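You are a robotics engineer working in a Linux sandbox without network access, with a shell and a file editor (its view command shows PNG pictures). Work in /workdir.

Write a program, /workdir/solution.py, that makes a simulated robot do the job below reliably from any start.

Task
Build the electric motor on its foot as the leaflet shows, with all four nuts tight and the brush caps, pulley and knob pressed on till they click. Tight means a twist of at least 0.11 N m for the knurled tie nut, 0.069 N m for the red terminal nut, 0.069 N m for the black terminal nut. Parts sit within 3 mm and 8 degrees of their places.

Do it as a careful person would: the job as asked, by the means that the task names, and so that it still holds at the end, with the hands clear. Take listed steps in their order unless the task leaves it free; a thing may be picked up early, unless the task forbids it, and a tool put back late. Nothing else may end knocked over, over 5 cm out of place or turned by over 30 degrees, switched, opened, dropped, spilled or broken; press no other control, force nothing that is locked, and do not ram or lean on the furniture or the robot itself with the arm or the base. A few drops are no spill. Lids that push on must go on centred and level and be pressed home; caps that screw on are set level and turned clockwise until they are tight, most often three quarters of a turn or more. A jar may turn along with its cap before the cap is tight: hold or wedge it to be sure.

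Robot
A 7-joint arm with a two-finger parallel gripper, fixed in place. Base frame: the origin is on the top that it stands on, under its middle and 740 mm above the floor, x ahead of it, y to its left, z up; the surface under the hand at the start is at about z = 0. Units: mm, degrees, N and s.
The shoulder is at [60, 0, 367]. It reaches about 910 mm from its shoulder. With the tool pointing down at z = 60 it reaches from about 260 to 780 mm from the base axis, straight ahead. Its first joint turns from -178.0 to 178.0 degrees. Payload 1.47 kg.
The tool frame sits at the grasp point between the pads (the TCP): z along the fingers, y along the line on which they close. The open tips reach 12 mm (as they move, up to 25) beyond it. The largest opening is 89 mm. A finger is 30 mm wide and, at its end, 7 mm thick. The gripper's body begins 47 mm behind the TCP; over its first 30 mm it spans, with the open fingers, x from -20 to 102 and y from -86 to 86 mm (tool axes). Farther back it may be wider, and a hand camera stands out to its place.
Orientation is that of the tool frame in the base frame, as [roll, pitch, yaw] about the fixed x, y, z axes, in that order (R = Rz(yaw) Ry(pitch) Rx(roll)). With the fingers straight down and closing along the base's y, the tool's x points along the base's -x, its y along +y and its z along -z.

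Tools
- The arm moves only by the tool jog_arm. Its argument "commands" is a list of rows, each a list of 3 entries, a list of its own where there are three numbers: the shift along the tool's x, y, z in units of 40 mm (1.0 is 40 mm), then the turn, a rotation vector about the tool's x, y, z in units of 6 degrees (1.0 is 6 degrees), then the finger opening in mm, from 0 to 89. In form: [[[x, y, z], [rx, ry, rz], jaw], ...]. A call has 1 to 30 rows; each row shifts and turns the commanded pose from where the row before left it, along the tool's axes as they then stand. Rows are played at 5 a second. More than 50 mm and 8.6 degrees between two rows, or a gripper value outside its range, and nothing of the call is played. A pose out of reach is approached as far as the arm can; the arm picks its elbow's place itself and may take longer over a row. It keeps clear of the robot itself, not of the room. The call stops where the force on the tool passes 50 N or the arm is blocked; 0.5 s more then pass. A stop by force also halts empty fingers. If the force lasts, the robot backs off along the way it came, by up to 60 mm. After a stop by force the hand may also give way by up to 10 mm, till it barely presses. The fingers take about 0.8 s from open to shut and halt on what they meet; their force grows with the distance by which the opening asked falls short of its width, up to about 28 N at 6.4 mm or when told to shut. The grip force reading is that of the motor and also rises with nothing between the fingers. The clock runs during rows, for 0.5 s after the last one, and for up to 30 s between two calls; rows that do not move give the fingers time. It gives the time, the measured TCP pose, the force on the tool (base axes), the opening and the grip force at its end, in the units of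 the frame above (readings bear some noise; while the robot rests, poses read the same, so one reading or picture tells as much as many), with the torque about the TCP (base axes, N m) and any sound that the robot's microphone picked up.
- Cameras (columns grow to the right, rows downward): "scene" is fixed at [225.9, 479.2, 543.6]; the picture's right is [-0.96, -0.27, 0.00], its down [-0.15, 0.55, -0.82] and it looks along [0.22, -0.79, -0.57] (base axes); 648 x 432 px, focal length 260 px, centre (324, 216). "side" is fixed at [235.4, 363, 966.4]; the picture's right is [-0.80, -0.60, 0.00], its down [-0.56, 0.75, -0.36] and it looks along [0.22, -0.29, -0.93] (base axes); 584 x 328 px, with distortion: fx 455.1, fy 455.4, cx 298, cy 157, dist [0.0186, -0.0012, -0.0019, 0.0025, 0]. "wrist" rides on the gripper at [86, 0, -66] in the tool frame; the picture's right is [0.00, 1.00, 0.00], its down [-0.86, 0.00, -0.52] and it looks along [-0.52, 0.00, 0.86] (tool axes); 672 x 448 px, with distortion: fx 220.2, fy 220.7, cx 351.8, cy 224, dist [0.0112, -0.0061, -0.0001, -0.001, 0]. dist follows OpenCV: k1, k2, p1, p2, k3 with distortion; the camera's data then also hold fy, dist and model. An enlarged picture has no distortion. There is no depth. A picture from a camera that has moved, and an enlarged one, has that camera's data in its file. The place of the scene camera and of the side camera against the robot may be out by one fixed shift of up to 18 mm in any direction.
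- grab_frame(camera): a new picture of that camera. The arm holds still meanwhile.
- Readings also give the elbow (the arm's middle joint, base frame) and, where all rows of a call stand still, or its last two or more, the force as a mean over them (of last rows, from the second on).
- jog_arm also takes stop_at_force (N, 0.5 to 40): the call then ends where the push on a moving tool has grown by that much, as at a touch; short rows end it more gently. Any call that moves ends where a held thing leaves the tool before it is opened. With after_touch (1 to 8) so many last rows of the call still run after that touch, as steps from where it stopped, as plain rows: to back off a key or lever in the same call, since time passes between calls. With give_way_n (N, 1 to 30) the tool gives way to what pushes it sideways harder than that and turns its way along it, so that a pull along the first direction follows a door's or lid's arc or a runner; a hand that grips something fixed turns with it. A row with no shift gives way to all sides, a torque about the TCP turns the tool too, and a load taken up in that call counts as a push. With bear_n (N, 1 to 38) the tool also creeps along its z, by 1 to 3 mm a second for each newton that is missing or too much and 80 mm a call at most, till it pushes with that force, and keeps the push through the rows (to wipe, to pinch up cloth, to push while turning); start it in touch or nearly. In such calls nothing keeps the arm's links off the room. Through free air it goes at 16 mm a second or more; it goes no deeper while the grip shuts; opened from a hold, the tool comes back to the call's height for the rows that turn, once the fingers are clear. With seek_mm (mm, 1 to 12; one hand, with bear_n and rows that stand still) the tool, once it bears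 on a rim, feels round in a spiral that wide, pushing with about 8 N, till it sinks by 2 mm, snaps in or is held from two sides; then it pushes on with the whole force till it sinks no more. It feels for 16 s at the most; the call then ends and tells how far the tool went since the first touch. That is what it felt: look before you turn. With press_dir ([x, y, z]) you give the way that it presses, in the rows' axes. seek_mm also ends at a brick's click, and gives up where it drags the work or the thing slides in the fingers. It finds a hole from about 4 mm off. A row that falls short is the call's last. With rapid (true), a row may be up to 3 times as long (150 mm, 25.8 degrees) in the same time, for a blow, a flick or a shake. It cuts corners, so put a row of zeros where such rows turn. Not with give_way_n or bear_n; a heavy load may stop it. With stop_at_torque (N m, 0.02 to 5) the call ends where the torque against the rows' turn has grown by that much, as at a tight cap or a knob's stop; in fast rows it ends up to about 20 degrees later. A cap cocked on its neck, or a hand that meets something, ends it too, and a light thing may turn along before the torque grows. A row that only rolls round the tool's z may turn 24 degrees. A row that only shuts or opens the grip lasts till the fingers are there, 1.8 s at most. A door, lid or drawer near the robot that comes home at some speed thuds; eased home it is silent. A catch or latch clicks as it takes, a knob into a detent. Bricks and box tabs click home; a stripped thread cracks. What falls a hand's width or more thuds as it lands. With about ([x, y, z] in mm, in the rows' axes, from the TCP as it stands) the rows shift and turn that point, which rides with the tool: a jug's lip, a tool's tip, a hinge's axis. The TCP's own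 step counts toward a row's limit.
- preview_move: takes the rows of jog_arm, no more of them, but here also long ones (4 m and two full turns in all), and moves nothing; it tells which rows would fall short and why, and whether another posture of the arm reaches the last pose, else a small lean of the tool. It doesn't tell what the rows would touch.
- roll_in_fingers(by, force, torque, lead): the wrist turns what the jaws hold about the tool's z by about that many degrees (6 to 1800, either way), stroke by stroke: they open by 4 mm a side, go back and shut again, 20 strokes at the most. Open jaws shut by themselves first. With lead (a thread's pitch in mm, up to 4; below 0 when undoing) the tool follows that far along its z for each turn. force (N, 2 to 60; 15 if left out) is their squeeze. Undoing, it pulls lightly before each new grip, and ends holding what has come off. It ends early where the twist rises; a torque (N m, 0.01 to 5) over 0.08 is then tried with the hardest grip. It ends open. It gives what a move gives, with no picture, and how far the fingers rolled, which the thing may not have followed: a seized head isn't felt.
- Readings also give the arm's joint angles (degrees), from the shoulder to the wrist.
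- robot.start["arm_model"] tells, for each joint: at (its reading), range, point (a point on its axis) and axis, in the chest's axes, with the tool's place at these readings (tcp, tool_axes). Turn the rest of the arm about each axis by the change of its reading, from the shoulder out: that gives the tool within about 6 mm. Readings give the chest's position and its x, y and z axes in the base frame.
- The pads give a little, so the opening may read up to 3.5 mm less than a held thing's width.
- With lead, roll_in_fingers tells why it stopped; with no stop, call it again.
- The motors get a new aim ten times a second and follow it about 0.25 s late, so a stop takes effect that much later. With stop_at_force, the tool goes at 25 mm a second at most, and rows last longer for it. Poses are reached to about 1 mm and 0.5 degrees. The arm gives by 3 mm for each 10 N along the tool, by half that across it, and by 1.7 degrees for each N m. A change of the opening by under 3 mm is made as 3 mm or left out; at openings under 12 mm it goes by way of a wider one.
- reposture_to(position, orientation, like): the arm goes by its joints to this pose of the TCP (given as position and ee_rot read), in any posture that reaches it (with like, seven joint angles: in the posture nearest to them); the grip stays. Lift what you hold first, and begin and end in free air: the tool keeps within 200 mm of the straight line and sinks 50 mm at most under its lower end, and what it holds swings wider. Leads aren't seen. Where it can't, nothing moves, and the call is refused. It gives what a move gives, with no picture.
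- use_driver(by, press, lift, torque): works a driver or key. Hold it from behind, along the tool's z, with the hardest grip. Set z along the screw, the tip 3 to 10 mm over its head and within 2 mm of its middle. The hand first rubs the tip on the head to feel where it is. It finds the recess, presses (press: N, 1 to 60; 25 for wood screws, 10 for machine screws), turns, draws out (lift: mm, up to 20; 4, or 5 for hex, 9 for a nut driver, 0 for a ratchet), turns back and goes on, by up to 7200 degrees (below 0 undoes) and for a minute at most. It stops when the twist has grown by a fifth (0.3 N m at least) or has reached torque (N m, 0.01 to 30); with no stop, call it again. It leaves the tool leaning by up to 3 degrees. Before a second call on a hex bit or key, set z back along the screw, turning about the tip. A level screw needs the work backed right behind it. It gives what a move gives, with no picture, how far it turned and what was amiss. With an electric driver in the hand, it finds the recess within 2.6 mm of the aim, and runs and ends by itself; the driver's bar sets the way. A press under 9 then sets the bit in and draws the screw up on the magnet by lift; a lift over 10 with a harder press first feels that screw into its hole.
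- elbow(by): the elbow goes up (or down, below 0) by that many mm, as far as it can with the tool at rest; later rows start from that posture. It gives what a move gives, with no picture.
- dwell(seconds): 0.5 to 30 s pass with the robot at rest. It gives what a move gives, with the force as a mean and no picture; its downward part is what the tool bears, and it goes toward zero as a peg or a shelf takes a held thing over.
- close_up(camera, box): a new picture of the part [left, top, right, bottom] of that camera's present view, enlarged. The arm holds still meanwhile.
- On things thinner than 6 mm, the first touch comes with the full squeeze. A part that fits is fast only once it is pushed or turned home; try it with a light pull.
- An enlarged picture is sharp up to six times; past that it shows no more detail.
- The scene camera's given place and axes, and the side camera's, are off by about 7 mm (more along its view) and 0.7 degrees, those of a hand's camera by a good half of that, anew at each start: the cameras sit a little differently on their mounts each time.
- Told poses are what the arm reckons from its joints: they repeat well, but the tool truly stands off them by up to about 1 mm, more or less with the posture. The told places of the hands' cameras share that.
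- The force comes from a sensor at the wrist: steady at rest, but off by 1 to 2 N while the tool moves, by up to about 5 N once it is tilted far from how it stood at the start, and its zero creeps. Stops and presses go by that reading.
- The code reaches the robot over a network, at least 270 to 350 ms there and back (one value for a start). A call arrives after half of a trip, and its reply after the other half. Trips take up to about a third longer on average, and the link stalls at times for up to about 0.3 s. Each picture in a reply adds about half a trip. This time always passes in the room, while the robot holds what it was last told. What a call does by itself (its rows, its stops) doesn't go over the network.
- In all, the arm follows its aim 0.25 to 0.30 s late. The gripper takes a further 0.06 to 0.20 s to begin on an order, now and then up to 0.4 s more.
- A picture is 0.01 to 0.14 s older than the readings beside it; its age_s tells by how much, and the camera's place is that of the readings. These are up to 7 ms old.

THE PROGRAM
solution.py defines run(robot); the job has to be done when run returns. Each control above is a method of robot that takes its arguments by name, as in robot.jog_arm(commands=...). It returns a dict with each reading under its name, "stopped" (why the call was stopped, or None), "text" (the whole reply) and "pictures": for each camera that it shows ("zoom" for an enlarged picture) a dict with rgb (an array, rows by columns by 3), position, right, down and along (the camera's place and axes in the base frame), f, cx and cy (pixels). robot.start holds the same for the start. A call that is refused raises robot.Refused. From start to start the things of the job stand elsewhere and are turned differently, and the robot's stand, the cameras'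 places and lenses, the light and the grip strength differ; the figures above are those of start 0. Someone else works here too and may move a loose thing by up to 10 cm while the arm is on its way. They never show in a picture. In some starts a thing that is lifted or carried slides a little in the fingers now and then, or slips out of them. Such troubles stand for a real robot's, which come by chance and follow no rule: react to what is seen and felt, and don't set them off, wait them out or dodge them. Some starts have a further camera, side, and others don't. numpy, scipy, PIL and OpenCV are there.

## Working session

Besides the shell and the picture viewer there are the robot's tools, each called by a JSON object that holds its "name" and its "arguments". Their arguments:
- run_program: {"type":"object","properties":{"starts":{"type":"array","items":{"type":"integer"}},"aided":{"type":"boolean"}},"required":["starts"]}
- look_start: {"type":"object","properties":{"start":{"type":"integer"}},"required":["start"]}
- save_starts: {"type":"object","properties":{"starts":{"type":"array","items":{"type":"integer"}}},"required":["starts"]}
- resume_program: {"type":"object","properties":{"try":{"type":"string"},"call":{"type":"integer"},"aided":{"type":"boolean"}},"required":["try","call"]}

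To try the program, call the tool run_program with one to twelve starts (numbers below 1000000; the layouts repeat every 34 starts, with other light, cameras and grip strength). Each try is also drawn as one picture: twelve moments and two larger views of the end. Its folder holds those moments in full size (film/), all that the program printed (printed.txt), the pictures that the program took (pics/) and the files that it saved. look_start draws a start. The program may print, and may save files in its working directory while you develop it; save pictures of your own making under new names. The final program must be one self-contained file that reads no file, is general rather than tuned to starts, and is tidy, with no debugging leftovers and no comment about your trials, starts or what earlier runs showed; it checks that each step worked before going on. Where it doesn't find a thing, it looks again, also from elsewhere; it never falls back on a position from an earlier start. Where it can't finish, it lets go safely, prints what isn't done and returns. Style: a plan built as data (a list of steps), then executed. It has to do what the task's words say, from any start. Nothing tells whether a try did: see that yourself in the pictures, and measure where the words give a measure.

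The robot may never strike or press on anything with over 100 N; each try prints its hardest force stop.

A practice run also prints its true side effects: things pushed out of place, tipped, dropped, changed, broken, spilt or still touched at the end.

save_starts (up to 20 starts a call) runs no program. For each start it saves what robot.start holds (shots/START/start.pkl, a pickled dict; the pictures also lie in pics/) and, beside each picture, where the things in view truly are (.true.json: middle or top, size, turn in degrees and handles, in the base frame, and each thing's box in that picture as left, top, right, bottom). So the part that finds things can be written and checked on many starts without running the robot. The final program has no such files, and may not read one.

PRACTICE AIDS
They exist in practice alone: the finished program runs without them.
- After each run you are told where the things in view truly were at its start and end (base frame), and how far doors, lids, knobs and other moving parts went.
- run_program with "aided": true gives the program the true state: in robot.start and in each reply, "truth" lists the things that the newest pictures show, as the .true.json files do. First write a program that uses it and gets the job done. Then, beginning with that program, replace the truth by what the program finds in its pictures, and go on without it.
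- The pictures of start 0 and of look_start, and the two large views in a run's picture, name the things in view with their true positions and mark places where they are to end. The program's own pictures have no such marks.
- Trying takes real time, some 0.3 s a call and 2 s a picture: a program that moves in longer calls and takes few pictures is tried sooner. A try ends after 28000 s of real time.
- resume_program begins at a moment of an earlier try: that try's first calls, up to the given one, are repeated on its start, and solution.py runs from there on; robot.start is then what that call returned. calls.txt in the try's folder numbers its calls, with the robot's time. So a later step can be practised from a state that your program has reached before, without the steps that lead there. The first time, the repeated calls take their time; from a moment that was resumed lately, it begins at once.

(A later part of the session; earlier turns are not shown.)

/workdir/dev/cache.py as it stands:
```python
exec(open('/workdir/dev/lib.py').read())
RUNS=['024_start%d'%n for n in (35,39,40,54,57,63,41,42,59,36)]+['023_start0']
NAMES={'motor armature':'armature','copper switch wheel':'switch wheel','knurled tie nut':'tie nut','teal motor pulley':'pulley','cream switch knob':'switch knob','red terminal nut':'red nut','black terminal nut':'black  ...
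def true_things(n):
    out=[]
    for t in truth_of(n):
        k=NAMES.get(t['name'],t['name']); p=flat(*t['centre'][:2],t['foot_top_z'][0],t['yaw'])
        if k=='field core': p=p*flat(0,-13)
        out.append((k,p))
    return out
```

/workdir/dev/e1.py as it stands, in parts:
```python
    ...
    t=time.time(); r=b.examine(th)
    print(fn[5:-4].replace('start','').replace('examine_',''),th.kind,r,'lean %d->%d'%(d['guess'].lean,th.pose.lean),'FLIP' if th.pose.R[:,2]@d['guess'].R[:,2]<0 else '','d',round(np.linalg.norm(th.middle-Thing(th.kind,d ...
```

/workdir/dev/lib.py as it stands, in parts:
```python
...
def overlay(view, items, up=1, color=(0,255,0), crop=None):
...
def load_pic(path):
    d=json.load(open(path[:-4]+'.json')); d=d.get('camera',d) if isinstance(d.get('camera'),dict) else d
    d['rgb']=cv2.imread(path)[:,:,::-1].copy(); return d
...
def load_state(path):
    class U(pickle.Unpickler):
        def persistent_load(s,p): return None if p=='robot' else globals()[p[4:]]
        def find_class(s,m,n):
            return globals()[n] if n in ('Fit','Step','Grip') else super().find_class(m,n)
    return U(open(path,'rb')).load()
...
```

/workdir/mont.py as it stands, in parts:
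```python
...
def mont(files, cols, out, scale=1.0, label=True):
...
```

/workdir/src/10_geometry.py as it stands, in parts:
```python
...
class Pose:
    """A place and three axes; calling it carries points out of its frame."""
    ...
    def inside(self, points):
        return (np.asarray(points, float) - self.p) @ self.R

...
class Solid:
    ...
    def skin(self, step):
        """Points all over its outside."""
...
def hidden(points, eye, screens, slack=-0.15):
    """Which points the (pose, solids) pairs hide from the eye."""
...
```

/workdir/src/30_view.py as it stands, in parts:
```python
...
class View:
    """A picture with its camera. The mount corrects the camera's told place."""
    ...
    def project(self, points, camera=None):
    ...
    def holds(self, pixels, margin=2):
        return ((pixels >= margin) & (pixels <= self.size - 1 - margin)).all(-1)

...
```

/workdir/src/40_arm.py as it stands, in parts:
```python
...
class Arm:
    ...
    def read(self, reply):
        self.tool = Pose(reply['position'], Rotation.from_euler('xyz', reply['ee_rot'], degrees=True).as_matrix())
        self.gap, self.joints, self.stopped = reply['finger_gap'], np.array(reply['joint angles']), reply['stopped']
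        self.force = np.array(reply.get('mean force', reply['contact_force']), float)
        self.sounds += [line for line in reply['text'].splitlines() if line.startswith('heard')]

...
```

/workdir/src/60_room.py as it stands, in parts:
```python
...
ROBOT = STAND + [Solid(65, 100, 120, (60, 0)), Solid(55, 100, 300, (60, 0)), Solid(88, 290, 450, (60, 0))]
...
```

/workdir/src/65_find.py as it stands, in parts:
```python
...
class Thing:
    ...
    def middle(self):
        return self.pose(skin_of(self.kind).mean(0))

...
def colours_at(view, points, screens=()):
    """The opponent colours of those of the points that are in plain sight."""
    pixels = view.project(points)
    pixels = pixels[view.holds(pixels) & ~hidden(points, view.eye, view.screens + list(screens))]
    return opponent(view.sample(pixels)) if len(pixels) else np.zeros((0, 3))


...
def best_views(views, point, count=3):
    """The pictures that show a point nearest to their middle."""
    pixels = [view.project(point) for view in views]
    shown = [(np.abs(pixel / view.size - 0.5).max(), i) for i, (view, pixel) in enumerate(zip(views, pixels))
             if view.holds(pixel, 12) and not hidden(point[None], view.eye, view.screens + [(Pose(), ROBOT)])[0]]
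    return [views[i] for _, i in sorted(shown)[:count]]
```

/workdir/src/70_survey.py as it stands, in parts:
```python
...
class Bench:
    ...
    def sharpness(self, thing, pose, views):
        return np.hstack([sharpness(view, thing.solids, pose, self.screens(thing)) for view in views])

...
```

```bash
cd /workdir && ls runs/032_start81/pics | sed -n '60,110p' | tr '\n' ' '; grep -n -A8 "STEP 10" runs/032_start81/trace.txt | cut -c1-200; sed -n '462,482p' runs/032_start81/calls.txt; cat mont.py; cat dev/f5.py | head -40
```

```text
1015_zoom.png 1019_zoom.json 1019_zoom.png 101_zoom.json 101_zoom.png 1025_zoom.json 1025_zoom.png 1029_zoom.json 1029_zoom.png 1033_zoom.json 1033_zoom.png 1037_zoom.json 1037_zoom.png 1041_zoom.json 1041_zoom.png 1045_zoom.json 1045_zoom.png 1049_zoom.json 1049_zoom.png 105_zoom.json 105_zoom.png 110_zoom.json 110_zoom.png 116_zoom.json 116_zoom.png 122_zoom.json 122_zoom.png 137_zoom.json 137_zoom.png 141_zoom.json 141_zoom.png 146_zoom.json 146_zoom.png 151_zoom.json 151_zoom.png 158_zoom.json 158_zoom.png 163_zoom.json 163_zoom.png 174_zoom.json 174_zoom.png 179_zoom.json 179_zoom.png 185_zoom.json 185_zoom.png 191_zoom.json 191_zoom.png 199_zoom.json 199_zoom.png 204_zoom.json 204_zoom.png 79:#452 t1138 STEP 10 carbon brush sounds 
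80-#452 t1138   grip carbon brush at [-191.  113.    4.] tilt 0 lean 0 world 0 twist -43 margin 12 touch 10.0
81-#456 t1147   fit pick o046 sup 0.75 n 57 d [-0.57  0.5   0.  ] [0. 0. 0.]
82-#460 t1154   fit pick o047 sup 0.67 n 24 d [-0.72  0.31  0.  ] [0. 0. 0.]
83-#462 t1158    play {} part [-191.59  113.8   125.59] F [-0.4 -0.1 -1. ] gap 0.0 stopped in row 5: the held t 
84-#462 t1158 TROUBLE the arm was held up on its way in go travel carry [-184.  117.  164.] 0.0 stopped in row 5: the held thing left the tool; the commanded pose is now the measured one
85-#480 t1183 stock missing [] low [('carbon brush', [-50.0, 17.0, 44.0], 0)]
86-#492 t1209   EXAMINE carbon brush True o050 views 3 clarity 0.47 at [-48.43   9.05  65.48] lean 165.34 was [-50.03  16.67  44.  ] 0.0 paint 0.0
87-#492 t1209   grip none carbon brush [-48.   9.  65.]
462 1158.4 s jog_arm
463 1159.7 s jog_arm
464 1161.3 s jog_arm
465 1165.0 s jog_arm
466 1166.9 s reposture_to
467 1168.2 s jog_arm
468 1168.5 s close_up
469 1170.0 s jog_arm
470 1171.5 s reposture_to
471 1172.8 s jog_arm
472 1173.2 s close_up
473 1174.7 s jog_arm
474 1176.9 s reposture_to
475 1179.1 s jog_arm
476 1179.5 s close_up
477 1181.0 s jog_arm
478 1182.4 s reposture_to
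479 1183.7 s jog_arm
480 1184.1 s close_up
481 1189.6 s jog_arm
482 1192.8 s reposture_to
import sys, cv2, numpy as np
def mont(files, cols, out, scale=1.0, label=True):
    ims=[]
    for f in files:
        im=cv2.imread(f) if isinstance(f,str) else f
        if scale!=1: im=cv2.resize(im,None,fx=scale,fy=scale,interpolation=cv2.INTER_AREA if scale<1 else cv2.INTER_CUBIC)
        if label and isinstance(f,str): cv2.putText(im,'/'.join(f.split('/')[-3:]),(4,14),0,0.45,(0,255,255),1)
        ims.append(im)
    h=max(i.shape[0] for i in ims); w=max(i.shape[1] for i in ims)
    rows=(len(ims)+cols-1)//cols
    M=np.zeros((rows*h,cols*w,3),np.uint8)
    for k,i in enumerate(ims):
        M[k//cols*h:k//cols*h+i.shape[0],k%cols*w:k%cols*w+i.shape[1]]=i
    cv2.imwrite(out,M)
if __name__=='__main__':
    mont(sys.argv[4:],int(sys.argv[2]),sys.argv[1],float(sys.argv[3]))
exec(open('/workdir/dev/cache.py').read())
import time
ims=[]
runs=RUNS[int(sys.argv[1]):int(sys.argv[2])] if sys.argv[1].isdigit() else sys.argv[1:]
for run in runs:
    n=int(run.split('start')[1]); log,foot,mount=load_run(run); V=[e['view'] for e in log if e['tag']=='tile']
    t=time.time(); m=Mosaic(foot,V,bench_colour(foot,V)); T=true_things(n)
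    wanted=[s.part for s in PLAN if s.part!='carbon brush']+['brush block','spare block']
    F=m.find(wanted,[]); t1=time.time()-t; G=m.ground(F); 
    bad=[(k,foot.inside(p.p).round()) for k,p in T if k!='carbon brush' and not any(f.kind==k and np.linalg.norm((f.middle-Thing(k,p).middle)[:2])<4 for f in F)]
    print(run,'%.0fs %.0fs'%(t1,time.time()-t),len(F),'of',len(wanted),'bad',bad,'low',[(f.kind,round(f.likeness,2),round(f.pose.lean)) for f in F if f.likeness<.5 or f.pose.lean>5])
    R=Room(foot,G,[(foot,FOOT)]+[f.body for f in F]).levels[-1]
    im=cv2.applyColorMap(np.uint8(np.sqrt(np.minimum(R,300)/300)*255),cv2.COLORMAP_INFERNO).transpose(1,0,2)[::-1][100:-100]; ims.append(cv2.resize(im,None,fx=.5,fy=.5,interpolation=cv2.INTER_AREA))
while len(ims)%3: ims.append(0*ims[0])
cv2.imwrite('v/g%s.png'%sys.argv[1][:3],np.vstack([np.hstack(ims[i:i+3]) for i in range(0,len(ims),3)]))
```

```bash
cd /workdir && python3 - <<'E'
exec(open('/workdir/dev/lib.py').read())
d=load_state('runs/032_start81/stock_2.pkl'); 
files=sorted(glob.glob('runs/032_start81/pics/*.png')); P=[(f,json.load(open(f[:-4]+'.json'))) for f in files]
out=[]
for p,c,s in d['views']:
    for f,j in P:
        j=j.get('camera',j) if isinstance(j.get('camera'),dict) else j
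        if np.allclose(j['position'],p,atol=.2) and np.allclose([j['cx']-.5,j['cy']-.5],c,atol=.3): out.append(f)
print(out); mont(out,2,'v/a.png',1.0)
E
```

```text
['runs/032_start81/pics/526_zoom.png', 'runs/032_start81/pics/530_zoom.png', 'runs/032_start81/pics/534_zoom.png', 'runs/032_start81/pics/538_zoom.png']
```

View /workdir/v/a.png

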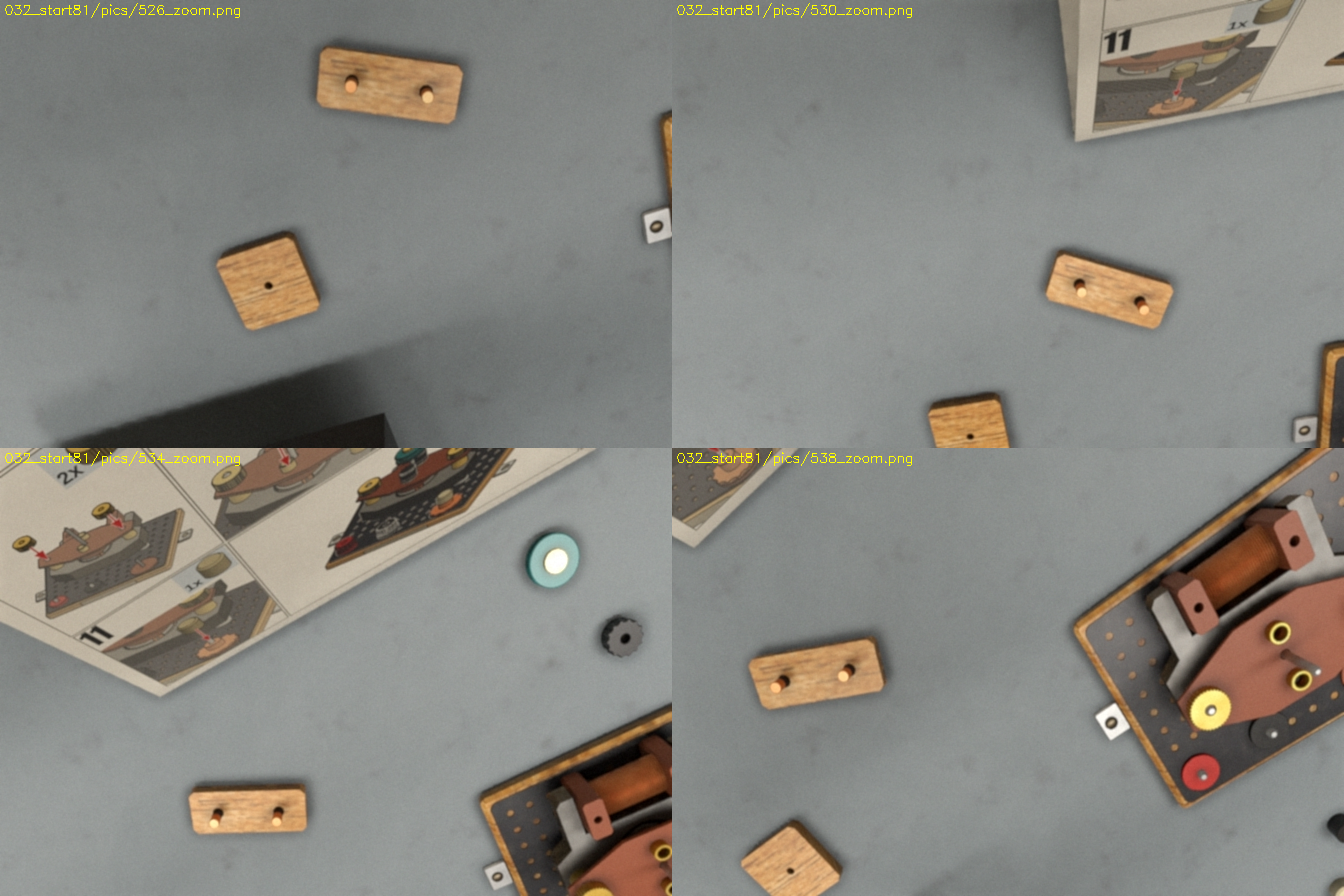

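```bash
cd /workdir && cat > dev/e2.py <<'E'
exec(open('/workdir/dev/lib.py').read())
ims=[]
for fn in sorted(sum([glob.glob(a) for a in sys.argv[1:]],[])):
    d=load_state(fn); th=d['thing']
    if th.kind!='carbon brush': continue
    cs=[]
    for s in th.solids:
        P=th.pose(s.skin(1.0)); c=[colours_at(v,P,[th.body,*d['screens']]) for v in d['views']]; c=[np.median(x,0)-d['colour'] for x in c if len(x)>5]
        cs.append(np.median(c,0) if c else np.zeros(3)*np.nan)
    sh=np.hstack([sharpness(v,th.solids,th.pose,d['screens']) for v in d['views']])[0]
    print(fn[5:-4].replace('start','').replace('examine_',''),not th.unsure,'n',len(sh),'cl %.2f'%(sh.sum()/(len(sh)+3)),'carbon',cs[0],'copper',cs[1],'lean %d'%th.pose.lean)
    if not th.unsure: ims.append(overlay(d['views'][1 if len(d['views'])>1 else 0],[th.body],crop=(th.middle,130))); cv2.putText(ims[-1],fn[14:16]+fn[-8:-4],(4,14),0,.5,(0,255,255),1)
mont(ims,5,'v/a.png')
E
python3 dev/e2.py 'runs/03[12]*/examine*' 'runs/028_start34/examine*'
```

```text
031_68/050 True n 1102 cl 0.76 carbon [-1.1   0.38  0.27] copper [-0.78  0.48  0.43] lean 0
032_78/053 False n 1447 cl 0.12 carbon [-0.35  0.02  0.02] copper [-0.32  0.01  0.01] lean 0
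032_78/056 False n 2224 cl 0.15 carbon [-0.46  0.04  0.01] copper [-0.4   0.06  0.02] lean 90
032_78/059 False n 1533 cl 0.13 carbon [-0.26  0.02  0.02] copper [-0.16  0.01  0.01] lean 0
032_78/062 False n 1993 cl 0.19 carbon [-0.45  0.05  0.01] copper [-0.39  0.06  0.01] lean 90
032_78/065 True n 2388 cl 0.69 carbon [-1.04  0.07  0.03] copper [-0.74  0.42  0.32] lean 89
032_78/071 True n 2671 cl 0.76 carbon [-1.23  0.06  0.03] copper [-0.71  0.3   0.2 ] lean 90
032_78/078 True n 1130 cl 0.73 carbon [-1.22  0.23  0.17] copper [-0.79  0.47  0.44] lean 3
032_80/070 True n 1073 cl 0.76 carbon [-1.27  0.27  0.15] copper [-0.74  0.47  0.43] lean 0
032_80/077 True n 1267 cl 0.72 carbon [-1.35  0.18  0.17] copper [-0.77  0.46  0.41] lean 0
032_81/050 True n 435 cl 0.47 carbon [-0.8   0.29  0.29] copper [-0.76  0.14  0.18] lean 165
032_81/053 False n 1576 cl 0.19 carbon [-0.45  0.13  0.17] copper [-0.64  0.11  0.1 ] lean 0
032_81/056 False n 228 cl 0.25 carbon [-0.31  0.08  0.07] copper [-0.9   0.27  0.32] lean 90
032_81/059 True n 1657 cl 0.42 carbon [-0.97  0.08  0.02] copper [-0.98  0.07  0.01] lean 89
032_81/062 False n 1652 cl 0.43 carbon [-1.01  0.08  0.03] copper [-1.    0.07  0.01] lean 89
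032_81/065 True n 1314 cl 0.55 carbon [-0.82  0.29  0.39] copper [-0.85  0.29  0.36] lean 90
032_81/068 False n 1862 cl 0.22 carbon [-0.52  0.07  0.04] copper [-0.36  0.07  0.02] lean 0
032_81/071 False n 1909 cl 0.14 carbon [-0.3   0.01  0.01] copper [-0.14  0.    0.  ] lean 0
032_81/074 False n 2265 cl 0.30 carbon [-0.86  0.07  0.04] copper [-0.88  0.06  0.01] lean 90
032_81/077 False n 1575 cl 0.18 carbon [-0.26  0.1   0.08] copper [-0.82  0.25  0.3 ] lean 0
032_81/080 True n 1353 cl 0.45 carbon [-0.81  0.06  0.02] copper [-0.86  0.07  0.02] lean 90
032_81/083 False n 1359 cl 0.26 carbon [-0.86  0.05  0.01] copper [-0.94  0.05  0.01] lean 90
032_81/086 True n 1321 cl 0.27 carbon [-0.98  0.24  0.29] copper [-0.92  0.25  0.28] lean 90
032_81/089 False n 1636 cl 0.11 carbon [-0.86  0.09  0.07] copper [-0.67  0.15  0.12] lean 90
032_81/092 False n 1476 cl 0.27 carbon [-0.46  0.24  0.24] copper [-0.22  0.29  0.37] lean 0
032_81/095 False n 1750 cl 0.13 carbon [-0.67  0.06  0.02] copper [-0.29  0.01  0.01] lean 0
032_81/098 True n 447 cl 0.55 carbon [-1.33  0.25  0.3 ] copper [-0.85  0.08  0.09] lean 90
032_81/101 True n 428 cl 0.61 carbon [-1.23  0.2   0.24] copper [-1.22  0.26  0.34] lean 90
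032_82/054 True n 1253 cl 0.71 carbon [-1.25  0.37  0.26] copper [-0.77  0.47  0.41] lean 0
```

View /workdir/v/a.png

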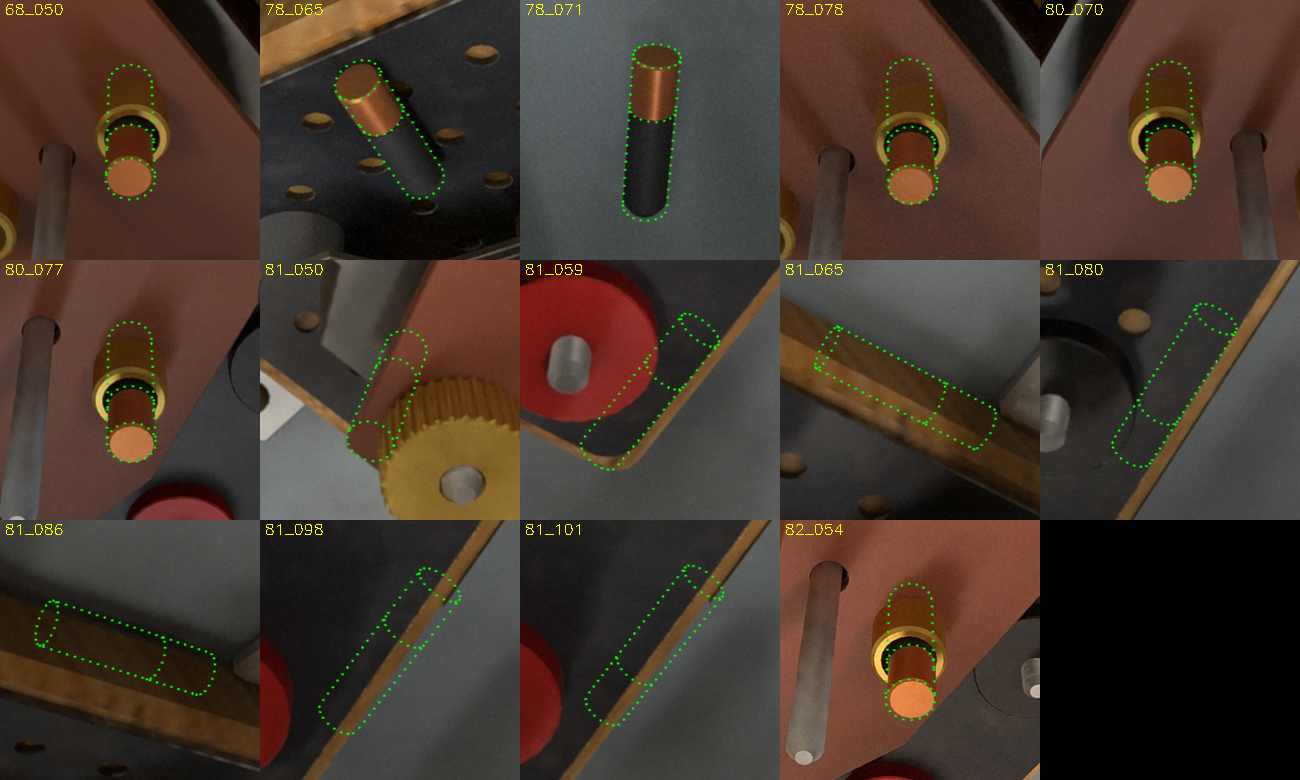

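```bash
cd /workdir && cat >> dev/lib.py <<'E'
def stock_views(run,n):
    d=load_state(f'/workdir/runs/{run}/stock_{n}.pkl'); P=[]
    for f in sorted(glob.glob(f'/workdir/runs/{run}/pics/*zoom.png'),key=lambda f:int(f.split('/')[-1].split('_')[0])):
        j=json.load(open(f[:-4]+'.json')); P.append((f,j.get('camera',j) if isinstance(j.get('camera'),dict) else j))
    V=[]
    for p,c,s in d['views']:
        f=min(P,key=lambda e:np.abs(np.subtract(e[1]['position'],p)).sum()+np.abs(np.subtract([e[1]['cx']-.5,e[1]['cy']-.5],c)).sum())[0]
        V.append(View(load_pic(f),d['mount'],s)); V[-1].file=f
    return d,V
E
python3 - <<'E'
exec(open('/workdir/dev/lib.py').read())
def show(tag,th,V,col,sc=()):
    for v in best_views(V,th.middle):
        print(tag,[np.median(c,0)-col if len(c)>5 else None for c in [colours_at(v,th.pose(s.skin(1.0)),[th.body,*sc]) for s in th.solids]])
e=load_state('runs/032_start78/examine_065.pkl')
for n in (2,6):
    d,V=stock_views('032_start78',n); show('lying',e['thing'],V,d['colour'])
for r in ('032_start78','032_start81','031_start70','031_start75'):
    d,V=stock_views(r,1); blk=[t.body for t in d['loose'] if t.kind=='brush block']
    show(r,[t for t in d['loose'] if t.kind=='carbon brush'][0],V,d['colour'],blk)
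E
ls runs/028_start34/ | tr '\n' ' '; grep -E "TROUBLE|EXAMINE|stock" runs/028_start34/trace.txt | head
```

```text
032_start78 [array([-0.8 ,  0.35,  0.37], dtype=float32), array([-0.1 ,  0.35,  0.37], dtype=float32)]
032_start78 [array([-0.82,  0.37,  0.41], dtype=float32), array([-0.23,  0.4 ,  0.45], dtype=float32)]
032_start78 [array([-0.57,  0.37,  0.39], dtype=float32), array([-0.05,  0.32,  0.37], dtype=float32)]
032_start81 [array([-0.79,  0.34,  0.35], dtype=float32), array([-0.3 ,  0.31,  0.34], dtype=float32)]
032_start81 [array([-0.75,  0.32,  0.35], dtype=float32), array([-0.13,  0.34,  0.39], dtype=float32)]
032_start81 [array([-0.73,  0.28,  0.32], dtype=float32), array([-0.14,  0.34,  0.37], dtype=float32)]
031_start70 [array([-1.08,  0.38,  0.42], dtype=float32), array([-0.36,  0.38,  0.42], dtype=float32)]
031_start70 [array([-1.23,  0.32,  0.35], dtype=float32), array([-0.4 ,  0.39,  0.4 ], dtype=float32)]
031_start70 [array([-1.19,  0.3 ,  0.32], dtype=float32), array([-0.36,  0.42,  0.41], dtype=float32)]
031_start75 [array([-0.94,  0.32,  0.34], dtype=float32), array([-0.23,  0.37,  0.37], dtype=float32)]
031_start75 [array([-0.87,  0.39,  0.43], dtype=float32), array([-0.3 ,  0.38,  0.41], dtype=float32)]
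031_start75 [array([-0.99,  0.3 ,  0.35], dtype=float32), array([-0.34,  0.45,  0.45], dtype=float32)]
calls.txt calls_full.txt film film.png o pics printed.txt solution.py state_0.pkl state_1.pkl state_10.pkl state_11.pkl state_2.pkl state_3.pkl state_4.pkl state_5.pkl state_6.pkl state_7.pkl state_8.pkl state_9.pkl stock_1.pkl stock_2.pkl trace.txt #94 t128 stock missing [] low []
#472 t1162 TROUBLE the arm was held up on its way in go travel carry [-200.  106.  147.] 0.0 stopped in row 5: the held thing left the tool; the commanded pose is now the measured one
#490 t1185 stock missing [] low [('carbon brush', [-37.0, 263.0, 0.0], 0)]
#490 t1185 TROUBLE it cannot be looked at in pictures_around g examine [-138.   53.  330.] 88.8 None
#492 t1191 TROUBLE it cannot be looked at in pictures_around g examine [-138.   53.  350.] 88.8 None
#494 t1194 TROUBLE it cannot be looked at in pictures_around g examine [-138.   53.  371.] 88.8 None
#496 t1197 TROUBLE it cannot be looked at in pictures_around g examine [-138.   53.  390.] 88.8 None
#498 t1200 TROUBLE it cannot be looked at in pictures_around g examine [-139.   53.  411.] 88.8 None
#500 t1203 TROUBLE it cannot be looked at in pictures_around g examine [-138.   53.  431.] 88.8 None
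#502 t1206 TROUBLE it cannot be looked at in pictures_around g examine [-138.   53.  450.] 88.8 None
```

```bash
cd /workdir && python3 - <<'E'
exec(open('/workdir/dev/lib.py').read())
e=load_state('runs/032_start78/examine_065.pkl'); th=e['thing']; print(th.middle,e['foot'].inside(th.middle))
ims=[]
for n in (2,6):
    d,V=stock_views('032_start78',n)
    for v in V: print(n,v.file[-14:],v.project(th.middle),v.eye,hidden(th.middle[None],v.eye,v.screens),hidden(th.middle[None],v.eye,[(Pose(),ROBOT)])); ims.append(overlay(v,[th.body],up=2,crop=(th.middle,120)))
mont(ims,4,'v/a.png')
E
```

```text
[555.57  95.2   17.02] [-60.54  29.13  17.02]
2 s/256_zoom.png [738.6  590.88] [559.79 563.3  397.89] [False] [False]
2 s/260_zoom.png [660.29 545.24] [647.21 476.35 398.99] [False] [False]
2 s/264_zoom.png [702.31 360.27] [550.48 374.63 397.49] [False] [False]
2 s/268_zoom.png [813.95 437.52] [460.91 465.11 398.19] [False] [False]
6 s/647_zoom.png [ 446.86 -351.8 ] [497.64 104.11 397.29] [False] [False]
6 s/651_zoom.png [ 138.97 -169.76] [536.93   9.6  397.3 ] [False] [False]
6 s/656_zoom.png [-326.86  -77.16] [ 466.77 -213.4   399.  ] [False] [False]
6 s/660_zoom.png [   8.51 -537.07] [520.46 -17.5  398.39] [False] [False]
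```

View /workdir/v/a.png

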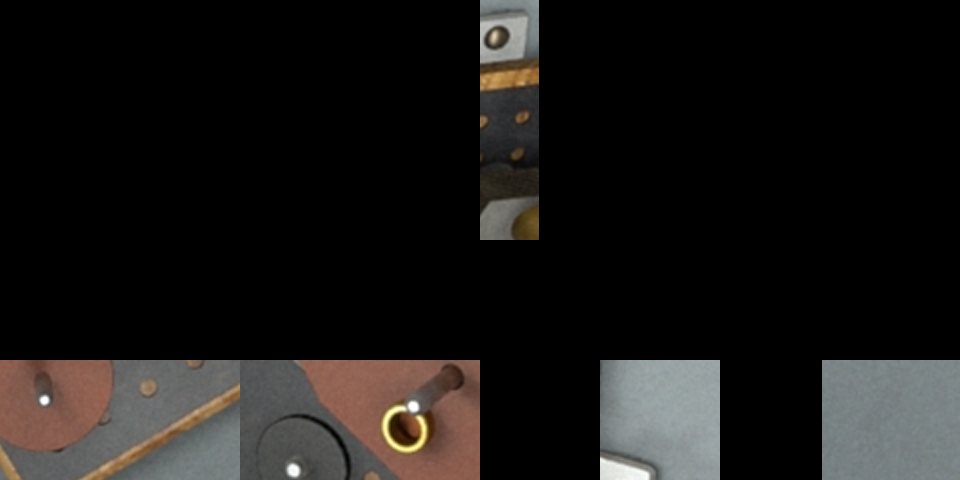

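```bash
cd /workdir && python3 - <<'E'
exec(open('/workdir/dev/lib.py').read())
e=load_state('runs/032_start78/examine_065.pkl'); th=e['thing']
ims=[]
for n in (3,7):
    d,V=stock_views('032_start78',n)
    for v in best_views(V,th.middle,4):
        print(n,[np.median(c,0)-d['colour'] if len(c)>5 else None for c in [colours_at(v,th.pose(s.skin(1.0)),[th.body]) for s in th.solids]]); ims.append(overlay(v,[],up=2,crop=(th.middle,120)))
d,V=stock_views('028_start34',2)
for v in V: 
    p=d['foot']([-205,100,12]); 
    if v.holds(v.project(p)): ims.append(overlay(v,[],up=2,crop=(p,120)))
mont(ims,4,'v/a.png')
E
```

```text
3 [array([-0.79,  0.06,  0.02], dtype=float32), array([-0.49,  0.32,  0.23], dtype=float32)]
3 [array([-0.93,  0.07,  0.02], dtype=float32), array([-0.66,  0.31,  0.21], dtype=float32)]
3 [array([-0.77,  0.06,  0.02], dtype=float32), array([-0.37,  0.34,  0.28], dtype=float32)]
7 [array([-0.8 ,  0.07,  0.02], dtype=float32), array([-0.4 ,  0.27,  0.16], dtype=float32)]
7 [array([-0.7 ,  0.07,  0.02], dtype=float32), array([-0.5 ,  0.28,  0.19], dtype=float32)]
```

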